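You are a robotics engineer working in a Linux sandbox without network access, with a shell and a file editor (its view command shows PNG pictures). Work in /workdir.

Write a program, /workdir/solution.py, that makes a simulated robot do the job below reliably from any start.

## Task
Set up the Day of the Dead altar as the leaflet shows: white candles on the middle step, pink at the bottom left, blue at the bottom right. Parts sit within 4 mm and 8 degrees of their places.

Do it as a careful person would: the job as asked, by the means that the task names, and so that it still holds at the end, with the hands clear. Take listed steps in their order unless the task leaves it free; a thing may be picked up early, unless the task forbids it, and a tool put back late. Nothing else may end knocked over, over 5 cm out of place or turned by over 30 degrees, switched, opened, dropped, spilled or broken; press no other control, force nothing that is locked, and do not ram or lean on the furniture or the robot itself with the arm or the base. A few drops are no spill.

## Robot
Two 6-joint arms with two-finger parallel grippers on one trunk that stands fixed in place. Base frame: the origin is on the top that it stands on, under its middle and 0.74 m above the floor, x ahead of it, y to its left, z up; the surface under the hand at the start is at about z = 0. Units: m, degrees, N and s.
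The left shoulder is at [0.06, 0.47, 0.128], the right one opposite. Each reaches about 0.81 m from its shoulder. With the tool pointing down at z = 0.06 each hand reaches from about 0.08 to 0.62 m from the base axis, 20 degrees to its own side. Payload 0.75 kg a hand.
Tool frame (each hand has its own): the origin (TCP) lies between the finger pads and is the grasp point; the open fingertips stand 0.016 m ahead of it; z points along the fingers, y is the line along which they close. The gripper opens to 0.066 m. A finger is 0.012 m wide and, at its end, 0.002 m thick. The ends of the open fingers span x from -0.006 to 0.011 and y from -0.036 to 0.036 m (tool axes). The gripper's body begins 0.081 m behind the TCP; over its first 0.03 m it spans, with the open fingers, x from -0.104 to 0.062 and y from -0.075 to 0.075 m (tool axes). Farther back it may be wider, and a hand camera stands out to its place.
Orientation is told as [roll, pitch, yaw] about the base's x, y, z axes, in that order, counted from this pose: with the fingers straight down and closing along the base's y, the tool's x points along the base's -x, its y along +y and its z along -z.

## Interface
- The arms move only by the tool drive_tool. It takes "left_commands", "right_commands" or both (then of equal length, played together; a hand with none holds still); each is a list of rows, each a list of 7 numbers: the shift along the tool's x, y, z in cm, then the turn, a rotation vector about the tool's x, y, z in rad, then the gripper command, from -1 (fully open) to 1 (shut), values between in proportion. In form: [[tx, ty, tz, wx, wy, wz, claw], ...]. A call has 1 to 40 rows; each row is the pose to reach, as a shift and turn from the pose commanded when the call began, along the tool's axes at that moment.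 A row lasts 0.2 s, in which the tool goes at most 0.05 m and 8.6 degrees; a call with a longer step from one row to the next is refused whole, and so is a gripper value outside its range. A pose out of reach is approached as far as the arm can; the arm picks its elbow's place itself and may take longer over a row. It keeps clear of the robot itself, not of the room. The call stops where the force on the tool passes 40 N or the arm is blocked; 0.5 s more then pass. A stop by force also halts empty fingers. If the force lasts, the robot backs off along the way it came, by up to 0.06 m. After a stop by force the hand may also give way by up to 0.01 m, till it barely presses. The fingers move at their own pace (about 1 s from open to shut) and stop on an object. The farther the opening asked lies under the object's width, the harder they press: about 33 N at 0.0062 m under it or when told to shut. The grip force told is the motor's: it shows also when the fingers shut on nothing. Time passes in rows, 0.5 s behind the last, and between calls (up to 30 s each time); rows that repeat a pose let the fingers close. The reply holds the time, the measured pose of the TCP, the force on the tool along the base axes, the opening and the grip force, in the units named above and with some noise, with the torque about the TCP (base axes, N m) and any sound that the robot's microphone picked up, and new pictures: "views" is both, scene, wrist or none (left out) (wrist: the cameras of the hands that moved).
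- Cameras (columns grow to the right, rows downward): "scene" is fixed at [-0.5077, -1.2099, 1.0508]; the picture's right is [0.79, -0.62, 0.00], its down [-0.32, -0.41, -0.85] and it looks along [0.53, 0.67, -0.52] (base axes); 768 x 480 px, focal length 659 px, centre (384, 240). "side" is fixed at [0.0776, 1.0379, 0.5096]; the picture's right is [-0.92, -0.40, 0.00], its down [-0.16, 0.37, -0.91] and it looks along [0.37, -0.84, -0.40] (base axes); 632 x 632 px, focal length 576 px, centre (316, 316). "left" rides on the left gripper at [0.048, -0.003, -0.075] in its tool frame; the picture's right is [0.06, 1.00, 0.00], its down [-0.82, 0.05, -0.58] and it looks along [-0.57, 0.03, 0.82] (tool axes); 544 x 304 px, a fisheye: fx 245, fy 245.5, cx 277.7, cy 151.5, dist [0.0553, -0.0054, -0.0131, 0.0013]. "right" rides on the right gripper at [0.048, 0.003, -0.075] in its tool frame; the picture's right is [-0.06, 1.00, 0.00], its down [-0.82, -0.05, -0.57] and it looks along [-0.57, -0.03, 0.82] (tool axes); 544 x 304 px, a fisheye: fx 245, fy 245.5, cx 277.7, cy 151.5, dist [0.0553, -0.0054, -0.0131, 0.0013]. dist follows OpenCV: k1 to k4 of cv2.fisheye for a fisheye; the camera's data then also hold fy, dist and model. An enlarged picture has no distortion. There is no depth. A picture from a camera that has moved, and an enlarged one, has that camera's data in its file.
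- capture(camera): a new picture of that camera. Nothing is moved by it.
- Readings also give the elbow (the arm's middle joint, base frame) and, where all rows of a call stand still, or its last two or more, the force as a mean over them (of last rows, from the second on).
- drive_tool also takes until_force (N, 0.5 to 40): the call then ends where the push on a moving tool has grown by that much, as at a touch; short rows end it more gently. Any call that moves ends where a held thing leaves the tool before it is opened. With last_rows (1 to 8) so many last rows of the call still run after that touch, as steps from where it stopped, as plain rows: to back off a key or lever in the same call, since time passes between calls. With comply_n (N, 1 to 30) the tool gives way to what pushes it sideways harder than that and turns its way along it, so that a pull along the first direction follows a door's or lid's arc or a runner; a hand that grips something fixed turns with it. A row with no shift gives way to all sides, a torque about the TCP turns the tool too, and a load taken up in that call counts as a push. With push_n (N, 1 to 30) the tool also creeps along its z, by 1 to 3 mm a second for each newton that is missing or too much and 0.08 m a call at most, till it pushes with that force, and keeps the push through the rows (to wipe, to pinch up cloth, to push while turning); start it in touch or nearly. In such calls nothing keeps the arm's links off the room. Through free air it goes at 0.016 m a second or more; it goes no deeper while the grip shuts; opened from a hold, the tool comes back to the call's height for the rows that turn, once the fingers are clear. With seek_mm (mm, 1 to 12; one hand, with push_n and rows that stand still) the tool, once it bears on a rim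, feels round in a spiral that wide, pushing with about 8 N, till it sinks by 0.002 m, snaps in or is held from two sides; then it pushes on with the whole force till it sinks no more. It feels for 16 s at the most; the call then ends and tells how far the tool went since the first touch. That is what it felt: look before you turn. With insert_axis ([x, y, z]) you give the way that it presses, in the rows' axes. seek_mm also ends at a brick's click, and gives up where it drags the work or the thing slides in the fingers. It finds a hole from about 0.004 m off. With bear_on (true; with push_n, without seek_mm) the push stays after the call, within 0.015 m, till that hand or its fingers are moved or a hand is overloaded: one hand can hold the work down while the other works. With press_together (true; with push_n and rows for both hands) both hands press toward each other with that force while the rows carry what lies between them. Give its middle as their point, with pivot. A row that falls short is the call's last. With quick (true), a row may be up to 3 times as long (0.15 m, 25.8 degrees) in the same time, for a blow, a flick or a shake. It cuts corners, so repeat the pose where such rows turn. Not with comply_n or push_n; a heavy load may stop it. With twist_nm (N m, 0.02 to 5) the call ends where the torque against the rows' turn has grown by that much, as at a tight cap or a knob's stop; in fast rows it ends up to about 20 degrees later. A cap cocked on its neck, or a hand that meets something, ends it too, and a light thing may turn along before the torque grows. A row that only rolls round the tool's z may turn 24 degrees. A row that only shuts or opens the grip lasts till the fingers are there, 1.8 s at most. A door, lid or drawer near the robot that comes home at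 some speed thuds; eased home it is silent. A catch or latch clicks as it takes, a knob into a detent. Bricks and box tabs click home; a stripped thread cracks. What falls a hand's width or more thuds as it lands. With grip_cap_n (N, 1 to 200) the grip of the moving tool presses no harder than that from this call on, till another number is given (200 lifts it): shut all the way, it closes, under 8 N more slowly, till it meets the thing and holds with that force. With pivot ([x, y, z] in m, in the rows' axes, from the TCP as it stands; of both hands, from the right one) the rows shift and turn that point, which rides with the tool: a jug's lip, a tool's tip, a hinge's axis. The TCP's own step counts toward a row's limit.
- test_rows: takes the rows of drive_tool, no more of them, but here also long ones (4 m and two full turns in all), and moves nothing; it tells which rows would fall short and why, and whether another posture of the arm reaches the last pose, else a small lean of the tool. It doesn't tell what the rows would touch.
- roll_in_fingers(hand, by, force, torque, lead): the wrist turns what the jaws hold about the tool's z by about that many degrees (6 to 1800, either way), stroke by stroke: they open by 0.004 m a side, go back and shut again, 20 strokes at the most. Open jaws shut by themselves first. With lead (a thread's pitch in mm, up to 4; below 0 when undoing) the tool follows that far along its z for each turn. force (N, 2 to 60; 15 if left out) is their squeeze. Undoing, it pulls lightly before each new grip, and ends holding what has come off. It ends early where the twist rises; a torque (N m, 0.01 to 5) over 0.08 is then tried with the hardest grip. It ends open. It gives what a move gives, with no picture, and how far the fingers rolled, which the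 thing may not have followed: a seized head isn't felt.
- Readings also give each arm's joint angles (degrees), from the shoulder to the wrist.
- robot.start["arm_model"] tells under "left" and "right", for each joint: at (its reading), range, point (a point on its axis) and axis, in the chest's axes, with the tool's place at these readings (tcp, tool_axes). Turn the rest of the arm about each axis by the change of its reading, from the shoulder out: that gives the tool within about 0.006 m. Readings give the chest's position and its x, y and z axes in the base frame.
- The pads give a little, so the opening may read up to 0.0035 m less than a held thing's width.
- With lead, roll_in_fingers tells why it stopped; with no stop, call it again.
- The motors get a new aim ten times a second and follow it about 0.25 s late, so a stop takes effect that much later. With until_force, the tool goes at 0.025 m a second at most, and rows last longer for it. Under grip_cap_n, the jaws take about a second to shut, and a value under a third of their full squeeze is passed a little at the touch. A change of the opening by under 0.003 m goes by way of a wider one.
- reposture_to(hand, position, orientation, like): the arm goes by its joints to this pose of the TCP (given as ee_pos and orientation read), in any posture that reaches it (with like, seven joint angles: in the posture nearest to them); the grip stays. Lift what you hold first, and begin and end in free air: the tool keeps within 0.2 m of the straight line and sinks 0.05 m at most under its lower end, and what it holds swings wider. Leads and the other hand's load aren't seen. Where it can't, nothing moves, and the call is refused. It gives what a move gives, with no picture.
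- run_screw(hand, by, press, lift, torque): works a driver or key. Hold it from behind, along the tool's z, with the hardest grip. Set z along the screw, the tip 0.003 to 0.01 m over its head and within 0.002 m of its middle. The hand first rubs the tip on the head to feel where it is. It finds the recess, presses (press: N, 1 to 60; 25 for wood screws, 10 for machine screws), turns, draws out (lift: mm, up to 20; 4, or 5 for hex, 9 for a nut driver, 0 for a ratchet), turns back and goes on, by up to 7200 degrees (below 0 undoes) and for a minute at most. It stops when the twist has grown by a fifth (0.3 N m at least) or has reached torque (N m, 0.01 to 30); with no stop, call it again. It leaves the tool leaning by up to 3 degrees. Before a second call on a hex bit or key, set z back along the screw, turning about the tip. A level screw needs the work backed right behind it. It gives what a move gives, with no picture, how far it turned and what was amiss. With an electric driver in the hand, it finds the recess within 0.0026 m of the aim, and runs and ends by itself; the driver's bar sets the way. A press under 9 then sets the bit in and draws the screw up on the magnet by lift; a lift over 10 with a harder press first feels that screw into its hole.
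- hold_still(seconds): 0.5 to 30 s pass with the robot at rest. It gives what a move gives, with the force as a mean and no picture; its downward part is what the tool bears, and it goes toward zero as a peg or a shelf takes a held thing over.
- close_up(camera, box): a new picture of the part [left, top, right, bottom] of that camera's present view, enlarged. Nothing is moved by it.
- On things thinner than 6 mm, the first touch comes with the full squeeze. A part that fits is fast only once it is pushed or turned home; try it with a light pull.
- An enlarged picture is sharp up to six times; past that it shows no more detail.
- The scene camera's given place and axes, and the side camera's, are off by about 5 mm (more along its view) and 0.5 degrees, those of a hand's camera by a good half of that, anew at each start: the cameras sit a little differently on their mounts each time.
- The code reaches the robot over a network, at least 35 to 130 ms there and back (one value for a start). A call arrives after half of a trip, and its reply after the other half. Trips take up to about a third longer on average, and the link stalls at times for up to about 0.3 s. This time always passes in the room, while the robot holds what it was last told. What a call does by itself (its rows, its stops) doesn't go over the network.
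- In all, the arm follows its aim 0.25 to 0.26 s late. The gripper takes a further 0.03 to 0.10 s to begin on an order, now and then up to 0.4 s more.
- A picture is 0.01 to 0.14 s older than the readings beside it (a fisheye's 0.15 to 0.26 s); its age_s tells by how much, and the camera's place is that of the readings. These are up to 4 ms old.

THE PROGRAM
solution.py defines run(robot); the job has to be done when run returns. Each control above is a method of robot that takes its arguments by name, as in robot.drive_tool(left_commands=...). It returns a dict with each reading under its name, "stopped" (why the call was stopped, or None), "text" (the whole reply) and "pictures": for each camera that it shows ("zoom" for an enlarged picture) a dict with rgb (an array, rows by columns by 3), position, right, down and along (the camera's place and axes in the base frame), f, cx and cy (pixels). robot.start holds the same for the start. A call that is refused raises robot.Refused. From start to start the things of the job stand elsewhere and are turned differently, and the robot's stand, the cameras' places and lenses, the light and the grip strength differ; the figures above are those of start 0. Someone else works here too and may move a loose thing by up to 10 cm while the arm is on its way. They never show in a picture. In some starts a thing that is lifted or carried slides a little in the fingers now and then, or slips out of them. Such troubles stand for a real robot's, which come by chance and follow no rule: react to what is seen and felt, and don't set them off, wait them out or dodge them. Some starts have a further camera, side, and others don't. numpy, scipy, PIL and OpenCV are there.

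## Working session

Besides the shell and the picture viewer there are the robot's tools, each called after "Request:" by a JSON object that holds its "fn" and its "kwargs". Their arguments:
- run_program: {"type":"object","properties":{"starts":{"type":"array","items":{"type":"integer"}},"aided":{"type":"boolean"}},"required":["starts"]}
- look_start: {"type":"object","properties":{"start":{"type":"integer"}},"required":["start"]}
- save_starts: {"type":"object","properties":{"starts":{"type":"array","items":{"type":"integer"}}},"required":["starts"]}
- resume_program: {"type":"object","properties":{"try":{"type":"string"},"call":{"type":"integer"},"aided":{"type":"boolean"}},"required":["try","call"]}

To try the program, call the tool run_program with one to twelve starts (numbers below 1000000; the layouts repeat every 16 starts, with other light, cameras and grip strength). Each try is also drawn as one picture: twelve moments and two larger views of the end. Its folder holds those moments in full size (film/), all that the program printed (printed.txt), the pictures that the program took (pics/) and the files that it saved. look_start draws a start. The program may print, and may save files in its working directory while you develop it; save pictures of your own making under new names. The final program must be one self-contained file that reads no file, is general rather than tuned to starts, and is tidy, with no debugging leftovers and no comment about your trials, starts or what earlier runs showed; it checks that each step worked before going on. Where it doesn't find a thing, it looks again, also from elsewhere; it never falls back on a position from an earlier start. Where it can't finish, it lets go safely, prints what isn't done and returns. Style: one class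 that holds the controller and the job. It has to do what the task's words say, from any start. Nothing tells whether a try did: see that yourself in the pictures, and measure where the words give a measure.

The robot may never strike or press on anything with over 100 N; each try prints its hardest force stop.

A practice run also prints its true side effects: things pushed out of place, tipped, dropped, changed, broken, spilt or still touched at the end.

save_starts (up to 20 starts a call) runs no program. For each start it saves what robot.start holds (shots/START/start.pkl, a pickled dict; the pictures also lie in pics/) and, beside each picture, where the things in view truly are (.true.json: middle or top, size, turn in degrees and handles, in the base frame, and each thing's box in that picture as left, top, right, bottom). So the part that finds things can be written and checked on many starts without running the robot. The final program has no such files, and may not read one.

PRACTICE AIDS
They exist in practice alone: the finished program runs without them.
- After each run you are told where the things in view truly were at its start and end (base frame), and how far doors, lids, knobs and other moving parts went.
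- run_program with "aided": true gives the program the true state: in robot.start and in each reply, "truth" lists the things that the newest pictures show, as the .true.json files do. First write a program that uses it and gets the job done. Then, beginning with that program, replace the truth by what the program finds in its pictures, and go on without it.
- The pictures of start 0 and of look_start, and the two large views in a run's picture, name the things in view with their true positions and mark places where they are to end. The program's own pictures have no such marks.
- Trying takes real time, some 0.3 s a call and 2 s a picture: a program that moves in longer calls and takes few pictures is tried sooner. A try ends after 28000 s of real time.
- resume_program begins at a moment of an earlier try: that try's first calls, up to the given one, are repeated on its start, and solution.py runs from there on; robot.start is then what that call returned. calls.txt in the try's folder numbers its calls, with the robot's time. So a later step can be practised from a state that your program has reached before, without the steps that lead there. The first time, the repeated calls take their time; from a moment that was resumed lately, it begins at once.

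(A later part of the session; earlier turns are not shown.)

```bash
cd /workdir/dev; wc -l src/*; cat build.sh; cat src/p7_job.py
```

```text
  319 src/p1_geometry.py
  306 src/p2_vision.py
  278 src/p3_motion.py
  244 src/p4_seeing.py
  138 src/p5_planning.py
  197 src/p6_handling.py
  252 src/p7_job.py
 1734 total
cd /workdir/dev; cat src/p*.py tail.py > ../solution.py; echo "_RESUME = '$1'; _DROPS = ${DROPS:-0}; _HOOK = '''$2
'''" >> ../solution.py; python -m py_compile ../solution.py

    # -------------------------------------------------------------- the job

    def study_altar(self, arm):
        """Finds the altar, and from several views of it the true build of an arm. Returns the views."""
        views = []
        for slope in (0, 20, 45, 30, 45, 10, 30, 20, 45):
            eyes = [view.pose[:3, 3] for view in views]
            if arm.sightings:
                joints = self.vantage(arm, middle(self.altar)[None] + 20 * UP, (370, 420), slope, eyes)
            else:
                joints = self.vantage(arm, np.array([[*MIDDLE, 0.]]), (410, 460, 520), slope / 2, eyes)
            self.travel(arm, joints)
            if not any(each.sightings for each in self.arms):
                self.altar, self.things = None, []
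                view, altar = self.picture(arm.name, WIDE), thing("altar", shift(MIDDLE[0] - 137, MIDDLE[1]))
                altar.pose = search([view], altar, scatter(altar, 220, 10, range(-20, 21, 5)), 9)
                self.altar, self.things = altar, [altar]
            views.append(self.look(arm, NEAR if arm.sightings else WIDE, rough=True))
            if len(arm.sightings) > 4:
                break
        if len(arm.sightings) < 3:
            raise LookupError("the altar is not found")
        return views

    def scan(self, arm):
        """Views of an arm's half of the table."""
        views = []
        for x, y in ((120, 60), (100, 280), (300, 520), (330, 290), (560, 480), (620, 250), (620, 20)):
            views.append(self.look_from(arm, self.vantage(arm, np.array([[x, y * arm.side, 1.]]), (410, 460, 520, 600), 0)))
        self.travel(arm, HOME)
        return views

    def survey(self):
        """Raises the hands, finds the altar and the things on the table, and lists the leaflet's steps."""
        for arm in self.arms:
            self.anchor(arm)
            self.glide(arm, shift(z=max(0, 340 - self.tool(arm)[2, 3])) @ self.tool(arm), pace=20)
        self.go_home()
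        views = [view for arm in self.arms for view in self.study_altar(arm) + self.scan(arm)]
        self.recentre()
        self.take_stock(views)
        for kind, base, spot, depth in LEAFLET:
            base = None if base is None else self.tasks[base]
            goal = (base.goal if base else self.altar.pose) @ shift(*spot)
            self.tasks.append(Record(kind=kind, base=base, goal=goal, depth=depth, slack=5 if depth < 10 else 1.5,
                                     tries=0, settled=False))
        for self.whim in (2, 3):
            if self.missing():
                self.search_table()
        self.floor = self.whim = 0

    def take_stock(self, views):
        for view in views:
            self.aim_view(view)
            self.balance(view)
        self.find_table(views)
        for kind, count in STOCK.items():
            self.seek(kind, count, views)

    def parts(self):
        """The known parts that no hand holds."""
        return [item for item in self.others(*[arm.held for arm in self.arms]) if family(item.kind) in GRASPS]

    def recheck(self, item, views, pose=None):
        """Refits a thing that should show in the views, and forgets it if it is not there. Tells whether it is."""
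        item.pose = before = item.pose if pose is None else pose
        standing = item.pose[2, 2] > .99 and item.pose[2, 3] < 3
        spread = (1.5, 1.5, .3, .2, .2, 2) if standing else (1.5, 1.5, 1.5, 1.5, 1.5, 2)
        quality = locate(views, item, self.others(item), spread, shift(*middle(item)), far=item.kind != "white candle")
        self.log("  " + {"pick_up": "before grasp", "put_down": "placed"}.get(__import__("sys")._getframe(1).f_code.co_name, "recheck"), quality, middle(item) - apply(before, item.shape.centre), untwist(item.pose @ inv(before))[3:] / DEG, item.info, item.kind, views, item)  #D
        quality = credit(views, item, self.others(item), quality)
        self.log("   credit", quality, item.kind)  #D
        if quality < .3:
            self.things = self.others(item)
        return not quality < .3

    def occupant(self, task):
        """The part that is at a task's goal or nearly so."""
        return next((part for part in self.parts()
                     if part.kind == task.kind and norm(middle(part) - apply(task.goal, part.shape.centre)) < 40), None)

    def done(self, task):
        """Whether a task's part sits in its place; the first tries are held to a finer measure than the job asks."""
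        part = self.occupant(task)
        if part is None:
            return False
        offset = middle(part) - apply(task.goal, part.shape.centre)
        turned = (inv(task.goal) @ part.pose).diagonal()
        angle = np.arccos(min(turned[2], 1) if part.kind in ROUND and part.kind != "ring" else
                          min(np.abs(turned[2 * (part.kind == "ring"):]))) / DEG
        if task.tries in (1, 2) and not task.settled:
            task.settled = norm(offset) < 3.2 and offset[2] < 1.6 + task.depth / 20 and angle < (2.5 if part.kind == "vase" else 5)
            return task.settled
        return norm(offset) < 4 and angle < 8

    def review(self, spot):
        """Looks at a place from several sides, and brings what is known of the things around it up to date."""
        views, free = [], sorted((arm for arm in self.arms if not arm.held), key=lambda arm: -arm.side * spot[1])
        self.go_home()
        for arm, slopes in zip(free[:1] + free[-1:], ((10, 45), (45,))):
            for slope in slopes:
                with suppress(LookupError):
                    eyes = [view.pose[:3, 3] for view in views]
                    views.append(self.look_from(arm, self.vantage(arm, spot[None], (340, 400, 480), slope, eyes)))
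            self.travel(arm, HOME)
        for item in self.supports()[1:] + self.parts():
            if norm(middle(item) - spot) < 250 and np.isfinite(presence(views, item, self.others(item))):
                self.recheck(item, self.best_views(views, item))
        self.restock(views, spot[:2] - 260, spot[:2] + 260)

    def find_tip(self, candle):
        """Looks squarely at a fallen candle, to tell which of its ends is the tip."""
        arm, centre = self.arms[int(middle(candle)[1] < 0)], candle.shape.centre
        ends = apply(candle.pose, np.outer([0, 2], centre))
        self.go_home()
        view = self.look_from(arm, self.vantage(arm, ends, (180, 240, 300, 400), 0, ends[:1], subject=candle), NEAR)
        rivals = [thing(candle.kind, candle.pose @ shift(*centre) @ way @ shift(*slide * UP - centre))
                  for way in (np.eye(4), DOWN) for slide in (0, 5)]
        qualities = [fit([view], item, self.others(candle), (.7, .7, 4, .5, .5, .5), (4, 2, 1), item.pose)[0] for item in rivals]
        self.log("  tip", np.array(qualities), candle.pose[:3, 2], candle.pose[:3, 2] @ unit(middle(candle) - view.pose[:3, 3]), [view], candle)  #D
        candle.pose = rivals[np.argmax(qualities)].pose

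    def missing(self):
        return {kind: count - len(self.named(kind)) for kind, count in STOCK.items() if len(self.named(kind)) < count}

    def restock(self, views, *region):
        for kind, count in self.missing().items():
            self.seek(kind, count, views, *region, anyhow=True)

    def search_table(self):
        """Looks over the whole table for the things that are missing."""
        self.log("SEARCH", self.missing())  #D
        self.go_home()
        self.restock([view for arm in self.arms if not arm.held for view in self.scan(arm)])

    def clear_back(self):
        """Brings forward the parts that would be hard to get at once the altar is set."""
        dressing = [thing(task.kind, task.goal) for task in self.tasks]
        for part in [item for item in self.parts() if family(item.kind) not in HOLES]:
            last = max(index for index, task in enumerate(self.tasks) if task.kind == part.kind)
            if self.access(part, dressing[:last]) < self.access(part, []) - 5 and any(part is item for item in self.parts()):
                self.log("back", part.kind, middle(part))  #D
                self.attempt(self.park, part, self.tasks[last])
                for arm in self.arms:
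                    self.lay_down(arm)

    def advance(self, task):
        """Does what a task needs next."""
        arm = next((arm for arm in self.arms if arm.held), None)
        if arm:
            wanted = arm.held.kind == task.kind and task.tries % 5
            if wanted and self.deliver(arm, task):
                return
            if wanted and (family(task.kind) in DETOUR or arm.slack == 30):
                return self.hand_over(arm, task)
            return self.set_aside(arm)
        for above in self.tasks:
            if above.base is task and self.occupant(above):
                return self.park(self.occupant(above), above)
        if task.base and self.occupant(task) and task.tries % 3 == 0 and self.park(self.occupant(task), task):
            return self.advance(task.base)
        used = [self.occupant(other) for other in self.tasks if other is not task]
        parts = [self.occupant(task)] if self.occupant(task) else [part for part in self.others(*used) if part.kind == task.kind]
        if not parts:
            task.tries += 3
            return self.search_table()
        for part in parts:
            if family(part.kind) == "candle" and part.pose[2, 2] < .9:
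                self.find_tip(part)
        plans = [self.transfer(part, task, DETOUR.get(family(task.kind), -20 - 10 * task.tries)) for part in parts]
        plan = max(plans, key=lambda plan: plan.score)
        if np.isinf(plan.score):
            self.spot, task.tries = middle(parts[0]), task.tries + 3
            raise RuntimeError("the %s is out of reach" % task.kind)
        if plan.direct:
            self.move(plan, task)
        elif family(task.kind) in DETOUR or not self.park(plan.part, task):
            self.log("move", plan.part.kind, plan.arm.name, plan.score, middle(plan.part), "by the other hand")  #D
            self.travel(self.other(plan.arm), HOME)
            self.pick_up(plan)
            self.hand_over(plan.arm, task)

    def set_aside(self, arm):
        """Puts what a hand holds down on the table; each time that this fails, the part may be let go more askew."""
        slack, arm.slack = arm.slack, min(3 * arm.slack, 90)
        ways = rests(arm.held.kind)[:None if slack > 10 else 1]
        if not any(self.deliver(arm, stop) for rest in ways for stop in self.parkings(arm.held, rest, slack)):
            raise RuntimeError("no place to put the %s down" % arm.held.kind)

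    def attempt(self, action, *arguments):
        """Does an action; if that goes wrong, looks at the place where it did, and for whatever got lost."""
        self.spot, known = None, len(self.things)
        try:
            action(*arguments)
        except self.troubles as trouble:
            self.log("TROUBLE", repr(trouble), __import__("traceback").format_exc() if type(trouble) not in (RuntimeError, LookupError) else "")  #D
            for arm in self.arms:
                arm.shunned.append(self.tool(arm))
            with suppress(*self.troubles):
                self.go_home()
                if self.spot is not None:
                    self.review(np.append(self.spot[:2], 20))
        if len(self.things) < known:
            with suppress(*self.troubles):
                self.search_table()

    def lay_down(self, arm):
        """Frees a hand of what it holds: on a free place of the table, or else on whatever is under it."""
        for _ in range(4):
            if arm.held:
                self.attempt(self.set_aside, arm)
        if arm.held:
            part = arm.held
            corners = apply(part.pose, part.shape.corners)
            gap = (corners[:, 2] - ground(self.others(part), corners[:, :2])).min()
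            self.glide(arm, shift(z=-gap) @ self.tool(arm), pace=5)
            self.let_go(arm, part)

    def work(self):
        """Does the whole job, leaves the hands empty and clear, and tells what is not done."""
        try:
            self.survey()
            self.log("CHECKPOINT")  #D
            for self.whim in range(3):
                self.clear_back()
            self.carry_on()
        except self.troubles as trouble:
            print("Stopped:", trouble)
            self.log("CRASH", __import__("traceback").format_exc())  #D
        for arm in self.arms:
            with suppress(*self.troubles):
                self.lay_down(arm)
                self.go_home()
        undone = [task.kind for task in self.tasks if not self.done(task)] if self.tasks else ["all steps"]
        print("Not done: " + ", ".join(undone) if undone else "The altar is set up.")

    def next_task(self):
        return next((task for task in self.tasks
                     if not self.done(task) and task.tries < 13 and (not task.base or self.done(task.base))), None)

    def carry_on(self):
        """Works through the leaflet's steps, and looks the whole altar over at the end."""
        while task := self.next_task():
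            self.log("CHECKPOINT")  #D
            self.whim = min(task.tries, 3)
            task.tries += 1
            self.attempt(self.advance, task)
            if not self.next_task():
                self.log("CHECKPOINT", "final")  #D
                self.attempt(self.review, middle(self.altar) + 50 * UP)
        self.log("UNDONE", [task.kind for task in self.tasks if not self.done(task)])  #D
```

```bash
cd /workdir/dev; cat src/p1_geometry.py src/p2_vision.py
```

```text
"""Sets up the Day of the Dead altar with two arms. Lengths are in millimetres."""
from contextlib import suppress
from functools import cache
from types import SimpleNamespace as Record

import cv2
import numpy as np
from numpy.linalg import inv, norm
from scipy import ndimage
from scipy.optimize import least_squares
from scipy.spatial import ConvexHull, cKDTree
from scipy.spatial.distance import cdist
from scipy.spatial.transform import Rotation

# ------------------------------------------------------------------ poses

DEG = np.pi / 180
DOWN = np.diag([-1., 1, -1, 1])
UP = np.array([0., 0, 1])


def shift(x=0., y=0., z=0.):
    """Translations as 4 x 4 matrices."""
    offset = np.stack(np.broadcast_arrays(x, y, z), -1)
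    pose = np.tile(np.eye(4), offset.shape[:-1] + (1, 1))
    pose[..., :3, 3] = offset
    return pose


def turn(axis, angle):
    """Rotations about the axis "x", "y" or "z" as 4 x 4 matrices."""
    i, j = {"x": (1, 2), "y": (2, 0), "z": (0, 1)}[axis]
    pose = np.tile(np.eye(4), np.shape(angle) + (1, 1))
    pose[..., i, i] = pose[..., j, j] = np.cos(angle)
    pose[..., j, i] = np.sin(angle)
    pose[..., i, j] = -pose[..., j, i]
    return pose


def twist(step):
    """Poses from shifts and rotation vectors."""
    pose = shift(*step.T[:3])
    pose[..., :3, :3] = Rotation.from_rotvec(step[..., 3:]).as_matrix()
    return pose


def untwist(pose):
    """Shifts and rotation vectors from poses."""
    return np.hstack([pose[..., :3, 3], Rotation.from_matrix(pose[..., :3, :3]).as_rotvec()])


def apply(pose, points):
    """Points carried by a pose, or by each of many poses."""
    offset = pose[..., None, :3, 3] if np.ndim(points) > 1 else pose[..., :3, 3]
    return points @ np.swapaxes(pose[..., :3, :3], -1, -2) + offset


def unit(vectors):
    return vectors / (norm(vectors, axis=-1, keepdims=True) + 1e-12)


def dot(a, b):
    return np.einsum("...i,...i", a, b)


def combos(*axes):
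    """Every combination of the given values, as one flat array per axis."""
    return [values.ravel() for values in np.meshgrid(*axes, indexing="ij")]


def around(count):
    return np.arange(count) * 2 * np.pi / count


def eased(count):
    """Steps from nothing to one that begin and end gently."""
    speeds = np.minimum(np.arange(1, count + 1), np.arange(count, 0, -1)).clip(max=4)
    return speeds.cumsum() / speeds.sum()


# ------------------------------------------------------------------ shapes

def solid(points, colour, hollow=False):
    """A convex piece with its face planes, samples of its edges and points on its skin."""
    points = np.asarray(points, float)
    hull = ConvexHull(points)
    normals, corners = hull.equations[:, :3], points[hull.simplices]
    centre = (points.min(0) + points.max(0)) / 2
    radius = norm(points - centre, axis=1).max()
    face, slot = np.nonzero((hull.neighbors > np.arange(len(normals))[:, None])
                            & (dot(normals[:, None], normals[hull.neighbors]) < .99999))
    start, end = corners[face, (slot + 1) % 3], corners[face, (slot + 2) % 3]
    counts = np.ceil(norm(end - start, axis=1) / np.clip(radius / 25, 2.5, 8)).astype(int)
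    edges = np.stack([start, (end - start) / counts[:, None], normals[face],
                      normals[hull.neighbors[face, slot]]], 1).repeat(counts, 0)
    edges[:, 0] += edges[:, 1] * np.concatenate([np.arange(n) + .5 for n in counts])[:, None]
    area = norm(np.cross(corners[:, 1] - corners[:, 0], corners[:, 2] - corners[:, 0]), axis=1) / 2
    area *= ~(hollow & (normals[:, 2] > .999))
    random = np.random.default_rng(0)
    drawn = random.choice(len(area), int(area.sum() / np.clip(radius / 8, 5, 25)), p=area / area.sum())
    skin = np.einsum("ij,ijk->ik", random.dirichlet([1, 1, 1], len(drawn)), corners[drawn])
    return Record(planes=np.unique(hull.equations.round(5), axis=0), corners=points[hull.vertices],
                  edges=edges, skin=skin, centre=centre, radius=radius, colour=colour, volume=hull.volume)


def shape(*pieces, marks=(), rough=.25):
    """A rigid shape made of convex pieces; the real surface strays from them by about rough."""
    corners = np.vstack([piece.corners for piece in pieces])
    centre = (corners.min(0) + corners.max(0)) / 2
    return Record(pieces=pieces, corners=corners, rough=rough,
                  centre=centre, radius=norm(corners - centre, axis=1).max(),
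                  centres=np.array([piece.centre for piece in pieces]),
                  radii=np.array([piece.radius for piece in pieces]),
                  edges=np.vstack([piece.edges for piece in (*pieces, *marks)]),
                  colours=np.concatenate([[piece.colour] * len(piece.edges) for piece in (*pieces, *marks)]),
                  skin=np.vstack([piece.skin for piece in pieces]))


def mark(corners, colour):
    """The rim of a hollow in a level face, as edges that show from anywhere above it."""
    steps = (np.roll(corners, -1, 0) - corners).repeat(2, 0) / 2
    points = corners.repeat(2, 0) + steps * np.resize([.6, 1.4], len(steps))[:, None]
    outward = np.cross(unit(steps), UP) / 4
    return Record(edges=np.stack([points, steps, outward + UP, outward - UP], 1), colour=colour)


def box(xs, ys, zs):
    return np.stack(combos(xs, ys, zs), 1)


def lathe(*profile, sides=36):
    """The corners of a body turned about z from (radius, height) pairs."""
    grow = 1 + (np.pi / sides) ** 2 / 4
    return apply(turn("z", around(sides)), np.array([(r * grow, 0, z) for r, z in profile])).reshape(-1, 3)


def ball(centre, radius):
    slopes = np.linspace(-75, 75, 6) * DEG
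    return lathe(*zip(radius * np.cos(slopes), radius * np.sin(slopes)), sides=12) + centre


def hoop(radius, half_width, half_height, angles):
    """The corners of each stretch of a tube that is bent about z."""
    section = np.c_[radius + half_width * np.cos(around(12)), np.zeros(12), half_height * np.sin(around(12))]
    sections = apply(turn("z", angles), section)
    return [np.vstack(pair) for pair in zip(sections, sections[1:])]


def beads(start, end, count):
    """A row of spheres, each as x, y, z and radius."""
    return np.linspace(start, end, count)


TABLE, WHITE, BEIGE, BLACK, CLAY, STRAW, WOOD, ORANGE, GREEN, OLIVE, PINK, BLUE, PURPLE, WAX, HOLE, LIT = range(16)

STEPS = ((0, 100, 30), (100, 190, 62), (190, 275, 94))  # front, back and height of each step
SEATS = {  # the hollows in the altar: x, y and z of the one on the left or in the middle, and its radius
    "arch": (260, 120, 94, 5.6), "vase": (222, 70, 94, 20.3), "middle": (145, 95, 62, 22.5),
    "ring": (145, 0, 62, 33.5), "bottom": (50, 135, 30, 22.5), "plate": (50, 0, 30, 28.4)}
SLOT = np.array([230, 0, 94])
RIMS = [mark(lathe((radius, z), sides=int(radius / 3) + 8) + (x, side, 0), HOLE if name == "arch" else BEIGE)
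        for name, (x, y, z, radius) in SEATS.items() for side in {y, -y}]
RIMS.append(mark(SLOT + np.array([(1, 1, 0), (-1, 1, 0), (-1, -1, 0), (1, -1, 0)]) * (6.3, 8.3, 0), HOLE))
BOW = shift(z=96) @ turn("z", 90 * DEG) @ turn("x", 90 * DEG)
SHEET = turn("y", 30 * DEG)
SHAPES = {
    "altar": shape(*[solid(box((front, back), (-170, 170), (0, top)), WHITE) for front, back, top in STEPS], marks=RIMS),
    "block": shape(solid(box((-60, 60), (-100, 100), (0, 34)), WOOD)),
    "rack": shape(solid(box((-25, 25), (-135, 135), (0, 41)), WOOD)),
    "leaflet": shape(solid(apply(SHEET, box((0, 3), (-210, 210), (8, 304))), WHITE)),
    "arch": shape(*[solid(lathe((5.5, 0), (5.5, 96), sides=16) + (0, y, 0), STRAW) for y in (-120, 120)],
                  *[solid(apply(BOW, stretch), STRAW) for stretch in hoop(120, 5.5, 5.5, np.linspace(0, np.pi, 13))],
                  *[solid(ball(0, 13) * (.7, 1, 1) + apply(BOW @ turn("z", angle * DEG), [120, 0, 0]),
                          ORANGE if angle % 2 else PURPLE)
                    for angle in (15, 30, 45, 60, 120, 135, 150, 165)]),
    "cross": shape(solid(box((-6, 6), (-8, 8), (0, 155)), GREEN), solid(box((-6, 6), (-40, 40), (111, 127)), GREEN)),
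    "vase": shape(solid(lathe((18, 0), (20.4, 9), (22.2, 24.5), (19, 38), (12, 47)), CLAY),
                  solid(lathe((12, 47), (15, 58)), CLAY)),
    "marigold": shape(solid(lathe((3, 0), (4.5, 2), (4.5, 73), sides=16), GREEN),
                      solid(lathe((4.5, 73), (8, 81), sides=16), GREEN),
                      solid(lathe((11, 81), (20, 88), (20, 98), (14, 104), (7, 108), sides=16), ORANGE)),
    "ring": shape(*[solid(stretch + (0, 0, 8.3), STRAW)
                    for stretch in hoop(26.5, 5.4, 7.2, np.linspace(0, 2 * np.pi, 21))], rough=.7),
    "bowl": shape(solid(lathe((12, 0), (16, 2), (32.5, 16), (37.6, 30), (39, 42)), STRAW, hollow=True)),
    "candlestick": shape(solid(lathe((21, 0), (21, 4), (9, 12)), BLACK), solid(lathe((9, 12), (9, 18)), BLACK),
                         solid(lathe((9, 18), (14.3, 22), (15.2, 44.4)), BLACK)),
    **{name: shape(solid(lathe((8.9, 0), (8.9, 85), (3, 92), sides=24), colour))
       for name, colour in (("white candle", WAX), ("pink candle", PINK), ("blue candle", BLUE))},
    "plate": shape(solid(lathe((27, 0), (27, 5)), CLAY), solid(lathe((29, 5), (44, 22)), CLAY, hollow=True)),
    "tamal": shape(solid(np.vstack([ball(centre, 6) for centre in box((-11, 11), (-19, 19), (6, 18))]), OLIVE), rough=.5),
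}
ROUND = ("vase", "marigold", "ring", "bowl", "candlestick", "white candle", "pink candle", "blue candle", "plate")
SLENDER = ("arch", "cross", "marigold")  # these do not stand on the table by themselves
HOLES = {"arch": ("rack", [(0, 0)]), "cross": ("block", [(40, 0)]),
         "candle": ("block", [(-35, y) for y in (-75, -25, 25, 75)])}

LEAFLET = (  # each step's part, the earlier step that it rests on, its place there, and how deep it goes in
    ("arch", None, (260, 0, 58), 36), ("cross", None, (230, 0, 58), 36),
    ("vase", None, (222, 70, 91), 3), ("vase", None, (222, -70, 91), 3),
    ("marigold", 2, (0, 0, 12), 46), ("marigold", 3, (0, 0, 12), 46),
    ("ring", None, (145, 0, 59), 3), ("bowl", 6, (0, 0, 8), 5),
    ("candlestick", None, (145, 95, 59), 3), ("candlestick", None, (145, -95, 59), 3),
    ("candlestick", None, (50, 135, 27), 3), ("candlestick", None, (50, -135, 27), 3),
    ("white candle", 8, (0, 0, 22), 22), ("white candle", 9, (0, 0, 22), 22),
    ("pink candle", 10, (0, 0, 22), 22), ("blue candle", 11, (0, 0, 22), 22),
    ("plate", None, (50, 0, 27), 3), ("tamal", 16, (0, 0, 10), 3))
STOCK = {"rack": 1, "arch": 1, "block": 1, "leaflet": 1, "cross": 1, "pink candle": 1, "blue candle": 1, "white candle": 2,
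         "plate": 1, "bowl": 1, "vase": 2, "ring": 1, "marigold": 2, "tamal": 1, "candlestick": 4}
GRASPS = {  # the point between the pads, the jaws' yaw and slants there, the width, the depth of the bite, a handicap
    "arch": [((0, 0, 216), 90, range(-75, 76, 15), 11, 13, 0), ((0, 0, 216), 0, [90], 11, 4, 25)]
    + [((0, 120, 70), yaw, [0], 11, 6, 40) for yaw in (0, 45, 90, 135)],
    "cross": [((0, 0, z), 90, [0], 12, 11, handicap) for z, handicap in ((142, 0), (119, 0), (85, 1))]
    + [((0, 0, z), 0, [0], 16, 10, 1) for z in (143, 85)],
    "vase": [((0, 0, 25), 0, [0], 44, 8, 0), ((0, 0, 50), 0, [0], 32, 8, 2),
             ((0, 0, 25), 0, (-20, 20), 45, 8, 40), ((0, 0, 29), 0, [90], 58, 4, 45)],
    "marigold": [((0, 0, z), 0, [0], 9, 8, (66 - z) / 5) for z in (66, 58, 50, 42)]
    + [((0, 0, 93), 0, [0], 39, 6, 45)],
    "ring": [((0, 26.5, 9), 0, (-30, -15, 0, 15, 30), 12, 5, 0), ((0, 25, 11), 0, (-38, -30, -22), 12, 4, 15)],
    "bowl": [((0, 37, 36), 0, [-7], 6, 7, 0)],
    "candlestick": [((0, 0, 33), 0, [0], 30, 8, 0), ((0, 0, 36), 0, (-20, -10, 10, 20), 33, 9, 40),
                    ((0, 0, 2), 0, [0], 42, 6, 40), ((0, 0, 22), 0, [90], 44, 4, 45)],
    "candle": [((0, 0, z), 0, [0], 18, 9, 0) for z in (72, 58, 44)],
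    "plate": [((0, 38.5, 17.5), 0, (-49, -40), 4, 6, 0), ((0, 39.5, 18.5), 0, [-25], 6, 6, 35), ((0, 0, 1), 0, [0], 54, 4, 40)],
    "tamal": [((0, 0, z), yaw, slants, width, 6, handicap + 3 * (z - 14))
              for yaw, width, handicap in ((90, 34, 0), (0, 50, 3), (30, 56, 35), (-30, 56, 35), (60, 46, 25), (-60, 46, 25))
              for z, slants in ((14, [0]), (16, (-15, -10, 10, 15)), (18, (-30, -22, 22, 30)))]}


def family(kind):
    return kind.split()[-1]


def symmetries(kind):
    return turn("z", around(24 if kind in ROUND else 2))


@cache
def rests(kind):
    """The poses in which a kind of thing can rest over the origin, the usual one first."""
    form = SHAPES[kind]
    poses = turn("y", around(360)) @ shift(*-form.centre)
    heights = -apply(poses, form.corners)[..., 2].min(1)
    dips = np.flatnonzero(np.all([heights <= np.roll(heights, step) for step in range(-12, 13)], 0))
    dips = dips[dips <= (170 if kind in ("ring", "tamal") else 180)]
    return shift(z=heights[dips]) @ poses[dips]


# ------------------------------------------------------------------ the arms

UPPER_ARM, FOREARM, HAND = np.hypot(300, 60), 300, 199.7
BEND = np.arctan2(60, 300)
JOINT_LOW = np.array([-120, -75, 22, -150, 14, -163]) * DEG
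JOINT_HIGH = np.array([120, 68, 165, 150, 121, 163]) * DEG
RESERVE = 2 * DEG  # how far a joint may go past these limits, which hold for planning
FRICTION = np.array([.12, .75, .38, .14, .17, .14]) * DEG  # by how much each joint trails its command
OPEN = 66
PADS = np.array([2.7, 0, 8])  # where the fingers hold a thing, in the tool's frame

FINGER_BEADS = np.vstack([beads((3, 1.5, 14.5, 1.5), (2, 4, 4, 3.5), 4), beads((2, 5.5, -1, 4), (0, 15, -35, 9), 5),
                          beads((-1, 1.5, 14.5, 1.5), (-16, 12, -48, 8), 8),
                          beads((7, 1.5, 14.5, 1.5), (22, 12, -48, 8), 8), [(0, 15, -62, 17)]])
LINK_BEADS = (  # spheres that fill the upper arm, the forearm and the hand
    [beads((0, 0, 130, 42), (0, 0, 290, 42), 4)],
    [beads((0, 0, 0, 50), (0, 0, 200, 36), 6), beads((0, 0, 235, 38), (0, 0, 300, 42), 3)],
    [beads((0, -60, -90, 19), (0, 60, -90, 19), 8), beads((-22, -25, -88, 17), (-22, 25, -88, 17), 3),
     beads((22, -25, -88, 17), (22, 25, -88, 17), 3), beads((35, 0, -95, 18), (52, 0, -83, 15), 2),
     beads((-92, 0, -115, 29), (-12, 0, -115, 29), 5), beads((0, 0, -145, 38), (0, 0, -190, 42), 2)])
LINKS = [shape(*[solid(np.vstack([ball(bead[:3], bead[3]) for bead in row[[0, -1]]]), BLACK) for row in rows])
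         for rows in LINK_BEADS]
FINGER = np.vstack([box((-2, 8), (0, 2), [16]), box((-7, 12), (1.3, 9), [0]), box((-18, 19), (4, 23), [-30]),
                    box((-24, 30), (5, 26), [-48]), box((-18, 20), (7, 26), [-73])])
FINGERS = {side: shape(solid(FINGER * (1, side, 1), BLACK)) for side in (1, -1)}
PEDESTAL = shape(solid(lathe((105, -128), (105, -112), sides=12), BLACK),
                 solid(lathe((75, -112), (72, -45), (55, 30), sides=12), BLACK),
                 solid(box((-200, -60), (-50, 50), (-128, -50)), BLACK))
KEEP_OUT = (0, 0, -75, 119)  # a sphere under the shoulder that the robot does not let its hand enter
HUB = 40  # how near the wrist may come to the waist's axis, where the tool's pose no longer decides the posture
< truncated lines 278-347 >
...le[BEIGE] / 2) * np.clip(1 + 1.5 * tones[:, 0], .3, 1.2)
    return table


SHARES = colour_table()


def thing(kind, pose, form=None):
    return Record(kind=kind, pose=pose, shape=form or SHAPES[kind])


def middle(item):
    return apply(item.pose, item.shape.centre)


def project(view, points):
    """Pixel places and depths of points."""
    local = apply(inv(view.pose), points)
    return local[..., :2] / np.maximum(local[..., 2:], 1) * view.focal + view.centre, local[..., 2]


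def rays(view, pixels):
    return unit(np.c_[(pixels - view.centre) / view.focal, np.ones(len(pixels))]) @ view.pose[:3, :3].T


def floor_spots(view, directions):
    """Where a view's rays meet the plane of the table top."""
    return view.pose[:3, 3] + directions * view.pose[2, 3] / np.maximum(-directions[:, 2:], .01)


def framed(view, pixels, border=0):
    return ((pixels >= border) & (pixels <= np.subtract(view.rgb.shape[1::-1], border + 1))).all(-1)


def sample(image, pixels):
    return cv2.remap(image, np.clip(pixels, -9, 9999).astype("f4"), None, cv2.INTER_LINEAR,
                     borderMode=cv2.BORDER_REPLICATE)


def lattice(view, step):
    height, width = view.rgb.shape[:2]
    return np.stack(np.meshgrid(np.arange(0, width, step), np.arange(0, height, step)), -1) + (step - 1) / 2


def log_colour(rgb):
    return np.log(rgb + np.float32(10))


def share(view, rgb, colour):
    """The chance that pixel values of a view show a colour."""
    level = np.clip((log_colour(rgb) - view.white - LEVELS[0]) / (LEVELS[1] - LEVELS[0]) + .5, 0, len(LEVELS) - 1)
    return SHARES[colour, level.astype(int) @ len(LEVELS) ** np.array([2, 1, 0])]


def lighted(colour, pose):
    """How a colour looks on a thing in a pose: standing wax is darker than the altar, fallen wax lighter than its shadow."""
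    return colour + (LIT - WAX) * (colour == WAX) * (abs(pose[2, 2]) < .7)


def cast(things, eye, directions):
    """Distance along each ray to the first thing that it meets, and that thing's colour."""
    depth, colour = np.full(len(directions), np.inf), np.full(len(directions), TABLE)
    for item in things:
        origin, local = apply(inv(item.pose), eye), directions @ item.pose[:3, :3]
        offsets = item.shape.centres - origin
        close = dot(offsets, offsets) - np.maximum(local @ offsets.T, 0) ** 2 < item.shape.radii ** 2
        for index in np.flatnonzero(close.any(0)):
            piece, rows = item.shape.pieces[index], np.flatnonzero(close[:, index])
            rate = local[rows] @ piece.planes[:, :3].T + 1e-12
            reach = -(piece.planes[:, :3] @ origin + piece.planes[:, 3]) / rate
            enter = np.where(rate < 0, reach, -np.inf).max(1)
            hit = (enter > 0) & (enter < np.minimum(np.where(rate > 0, reach, np.inf).min(1), depth[rows]))
            depth[rows[hit]], colour[rows[hit]] = enter[hit], piece.colour
    return depth, colour


def ground(things, places):
    """The height of the highest of things over places on the table."""
    eye = UP * 1e6
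    directions = unit(np.insert(places.reshape(-1, 2), 2, 0, 1) - eye)
    return np.maximum(eye[2] + cast(things, eye, directions)[0] * directions[:, 2], 0).reshape(places.shape[:-1])


def depth_map(view, things):
    """A coarse map of the distances to things, with zeros where the robot shows."""
    pixels = lattice(view, 8)
    directions, maps = rays(view, pixels.reshape(-1, 2)), []
    for key, group in [("robot", view.robot)] + [(item.pose.tobytes(), [item]) for item in things]:
        if key not in view.depths:
            depth = np.minimum(cast(group, view.pose[:3, 3], directions)[0], 9999).reshape(pixels.shape[:2]).astype("f4")
            view.depths[key] = cv2.erode(depth * (depth > 9000), None) if key == "robot" else depth
        maps.append(view.depths[key])
    return np.min(maps, 0)


def contour(view, item, others, limit):
    """A thing's contour where others neither hide it nor match its colour: points, directions along and out, colours."""
    eye, edges = apply(inv(item.pose), view.pose[:3, 3]), item.shape.edges
    sight = eye - edges[:, 0]
    chosen = np.flatnonzero(dot(edges[:, 2], sight) * dot(edges[:, 3], sight) < 0)
    chosen = chosen[::len(chosen) // limit + 1]
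    edges, colours, sight = edges[chosen], item.shape.colours[chosen], sight[chosen]
    outward, distance = unit(np.cross(edges[:, 1], sight)), norm(sight, axis=1)
    gap = np.maximum(2.5 * distance / view.focal, 1)
    outward *= (np.sign(dot(outward, edges[:, 2] + edges[:, 3])) * gap)[:, None]
    inner, outer = [unit(side * outward - sight) @ item.pose[:3, :3].T for side in (-1, 1)]
    depth, beside = cast([item, *others, *view.robot], view.pose[:3, 3], outer)
    free = (beside != colours) & (depth > distance - 3 * gap)
    free[free] = cast([*others, *view.robot], view.pose[:3, 3], inner[free])[0] > distance[free] - .5
    return edges[free, 0], unit(edges[free, 1]), unit(outward[free]), lighted(colours[free], item.pose)


def outline(view, item, others):
    """The part of a thing's contour that a view shows: its own points, pixels, outward normals and colours."""
    points, along, outward, colours = contour(view, item, others, 700)
    pixels, depth = project(view, apply(item.pose, np.stack([points, points + along / 9, points + outward])))
    normals = unit((pixels[1] - pixels[0])[:, ::-1] * (1, -1))
    normals *= np.sign(dot(normals, pixels[2] - pixels[0]))[:, None]
    shown = framed(view, pixels[0], 4) & (depth[0] > 15)
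    return points[shown], pixels[0, shown], normals[shown], colours[shown]


def search(views, item, poses, blur, others=()):
    """The one of many poses near a thing's own at which its contour best follows the views' blurred colours."""
    scores = np.zeros(len(poses))
    for view in views:
        points, _, outward, colours = contour(view, item, others, 160)
        width = blur * view.focal / norm(middle(item) - view.pose[:3, 3])
        for colour in set(colours):
            image = cv2.GaussianBlur(share(view, view.rgb, colour), (0, 0), width * .7)
            inner, outer = [project(view, apply(poses, (points + side * blur * unit(outward))[colours == colour]))[0]
                            for side in (-1, 1)]
            scores += ((sample(image, inner) - sample(image, outer)) * framed(view, outer)).sum(1)
    return poses[scores.argmax()]


def scatter(item, reach, step, yaws):
    """Poses of a thing shifted over the table and turned about its middle."""
    x, y, yaw = combos(*[np.arange(-reach, reach + 1, step)] * 2, np.array(yaws) * DEG)
    pivot = shift(*middle(item))
    return shift(x, y) @ pivot @ turn("z", yaw) @ inv(pivot) @ item.pose


def jiggle(item, spread, pivot):
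    """Random poses of a thing, by about spread (shifts and degrees in pivot's frame) from its own."""
    steps = np.random.default_rng(0).normal(size=(1500, 6)) * spread * np.repeat([1, DEG], 3)
    return pivot @ twist(steps * np.linspace(0, 1.3, len(steps))[:, None]) @ inv(pivot) @ item.pose


def match(view, item, others, reach):
    """Seeks the picture's edges within reach of a thing's outline. Each one found is a plane through the camera."""
    points, pixels, normals, colours = outline(view, item, others)
    if len(points) < 8:
        return None
    grain = np.median(project(view, apply(item.pose, points))[1]) / view.focal
    stride = max(.5, reach / grain / 40)
    steps = np.arange(-8 - int(max(reach / grain, 2) / stride), 1) * stride
    steps = np.r_[steps, -steps[-2::-1]]
    spots, aside = pixels[:, None] + normals[:, None] * steps[:, None], normals[:, None, ::-1] * (1, -1)
    rgb = np.mean([sample(view.rgb, spots + aside * side) for side in (-1, 0, 1)], 0)
    own = share(view, rgb, colours[:, None])
    own = (own[:, :-3] + own[:, 3:]) / 2
    slope = norm(rgb[:, 8:-4] + rgb[:, 7:-5] - rgb[:, 5:-7] - rgb[:, 4:-8], axis=2)
    before, peak, after = slope[:, :-2], slope[:, 1:-1], slope[:, 2:]
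    score = ((peak >= before) & (peak > after)) * peak / (peak + 25) * (own[:, :-11] - .8 * own[:, 11:])
    rows, best = np.arange(len(points)), (score * np.exp(-(steps[7:-7] / steps[-1]) ** 2)).argmax(1)
    before, peak, after = before[rows, best], peak[rows, best], after[rows, best]
    offset = steps[7:-7][best] + stride / 2 * (before - after) / np.minimum(before - 2 * peak + after, -1e-6)
    found = score[rows, best] > .1
    edge, aside = (pixels + normals * offset[:, None])[found], aside[found, 0]
    planes = unit(np.cross(rays(view, edge + aside), rays(view, edge)))
    return Record(points=points[found], planes=planes, levels=planes @ view.pose[:3, 3], sought=len(points),
                  noise=np.hypot(.4 * grain, np.where(np.isin(colours[found], (ORANGE, PURPLE)), 1.1, item.shape.rough)),
                  weight=np.full(found.sum(), 1 / (3 + len(points) / 60)))


def fit(views, item, others, spread, reaches=(6, 3, 1.5), pivot=None):
    """Moves a thing onto its outline in the views, by about spread (shifts and degrees in pivot's frame) at the most.

    Returns the share of the outline that the pictures bear out, and the covariance of the move.
    """
    stiffness = np.diag((np.multiply(spread, (1, 1, 1, DEG, DEG, DEG))) ** -2)
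    pivot = shift(*item.pose[:3, 3]) if pivot is None else pivot
    start, step = inv(pivot) @ item.pose, np.zeros(6)
    for reach in reaches:
        matches = [found for found in (match(view, item, others, reach) for view in views) if found]
        if sum(found.sought for found in matches) < 20:
            return np.nan, inv(stiffness)
        points, planes, levels, noise, weight = [np.concatenate([getattr(found, name) for found in matches])
                                                 for name in ("points", "planes", "levels", "noise", "weight")]
        planes, levels = planes @ pivot[:3, :3], levels - planes @ pivot[:3, 3]
        for scale in np.linspace(reach / 2, reach / 5, 5):
            placed = apply(twist(step) @ start, points)
            error = dot(placed, planes) - levels
            rates = np.c_[planes, np.cross(placed - step[:3], planes)]
            weighted = rates.T * weight / noise ** 2 / (1 + error ** 2 / (scale ** 2 + noise ** 2)) ** 2
            information = weighted @ rates + stiffness * (1 + scale ** 2)
            step -= np.linalg.solve(information, weighted @ error + stiffness @ step * (1 + scale ** 2))
        item.pose = pivot @ twist(step) @ start
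    return (np.abs(error) < .5 + 2 * noise).sum() / sum(found.sought for found in matches), inv(information)


def locate(views, item, others, spread, pivot, far=True):
    """Fits a thing where it is supposed to be, and in doubt also from farther off. Returns how well it fits."""
    start, tried = item.pose, []
    for stretch in (1, 2.5, 4, 8)[:4 if far else 2]:
        item.pose = start
        for size in (stretch, stretch / 3) if stretch > 3 else ():
            item.pose = search(views, item, jiggle(item, np.multiply(spread, size), pivot), 1 + size / 3, others)
        quality = fit(views, item, others, np.multiply(spread, min(stretch, 2.5)), (8, 3, 1.5, 1)[stretch != 2.5:], pivot)[0]
        tried.append((np.nan_to_num(quality) - .04 * np.log2(stretch), quality, item.pose))
        if not tried[-1][0] < .8 or np.isnan(tried[0][1]):
            break
    _, quality, item.pose = max(tried, key=lambda entry: entry[0])
    item.info = np.array([entry[1] for entry in tried])  #D
    return quality


def presence(views, item, others):
    """The share of a thing's body at which the views show its colour; not a number if it is out of sight."""
    points, hits = apply(item.pose, item.shape.skin[::len(item.shape.skin) // 150 + 1]), []
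    for view in views:
        (pixels, ahead), eye = project(view, points), view.pose[:3, 3]
        depth, colours = cast([item], eye, unit(points - eye))
        shown = framed(view, pixels, 9) & (ahead > 15) & (depth < cast([*others, *view.robot], eye, unit(points - eye))[0])
        hits += list(share(view, sample(view.rgb, pixels[None])[0], colours)[shown] > .35)
    return np.mean(hits) if len(hits) > len(points) / 2 else np.nan


def credit(views, item, others, quality):
    """How far the views bear a thing out: the quality of its fit, less something if its colour is lacking."""
    return quality - 1.5 * np.fmax(.5 - presence(views, item, others), 0)


def votes(views, things, points, colour, doubt=.1):
    """How much the views that can see a grid of points show a colour there."""
    tally, total = np.zeros(points.shape[:2], "f4"), doubt
    for view in views:
        pixels, ahead = project(view, points)
        offsets = points - view.pose[:3, 3]
        distance = np.sqrt(dot(offsets, offsets))
        nearest = cv2.remap(depth_map(view, things), np.float32((pixels - 3.5) / 8), None, cv2.INTER_NEAREST)
        seen = (ahead > 15) & (nearest > distance - 3)
        weight = seen * np.minimum(view.focal / distance, 1)
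        tally[seen] += weight[seen] * share(view, sample(view.rgb, pixels)[seen], colour)
        total += weight
    return np.float32(tally / total)


def sweep(views, form, rest, things, places, heights, yaws):
    """How well a shape that rests on a grid of places explains the views' colours, and at which yaw."""
    step = places[0, 1, 0] - places[0, 0, 0]
    corners = apply(rest, form.corners)
    half = int((norm(corners[:, :2], axis=1).max() + 15) / step)
    cells = np.stack(np.meshgrid(*[np.arange(-half, half + 1) * step] * 2), -1)
    cuts = {}
    for level in corners[:, 2].max() * np.array([.1, .8] if rest[2, 2] > .99 else [.3, .6]):
        local = apply(inv(rest), np.dstack([cells, np.full(cells.shape[:2], level)]))
        for piece in form.pieces:
            inside = (local @ piece.planes[:, :3].T + piece.planes[:, 3]).max(2) < step / 2 - 1.5
            if inside.any():
                cuts[level, piece.colour] = cuts.get((level, piece.colour), False) | inside
    away = cv2.distanceTransform(np.uint8(~np.any(list(cuts.values()), 0)), cv2.DIST_L2, 3) * step
    band = (away > 4) & (away < 10 + step)
    scores, total = np.zeros((len(yaws),) + places.shape[:2], "f4"), 0
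    for (level, colour), inside in cuts.items():
        tally, weight = votes(views, things, np.insert(places, 2, heights + level, 2), lighted(colour, rest)), np.sqrt(inside.sum())
        kernel, total = weight * (inside / inside.sum() - band / band.sum()), total + weight
        for score, yaw in zip(scores, yaws):
            turned = cv2.warpAffine(kernel, cv2.getRotationMatrix2D((half, half), -yaw / DEG, 1), kernel.shape)
            score += cv2.filter2D(tally, -1, turned, borderType=cv2.BORDER_REPLICATE)
    return scores.max(0) / total, yaws[scores.argmax(0)]


def area(low, high, step):
    """A grid of places on the table."""
    return np.stack(np.meshgrid(np.arange(low[0], high[0], step), np.arange(low[1], high[1], step)), -1).astype(float)
```

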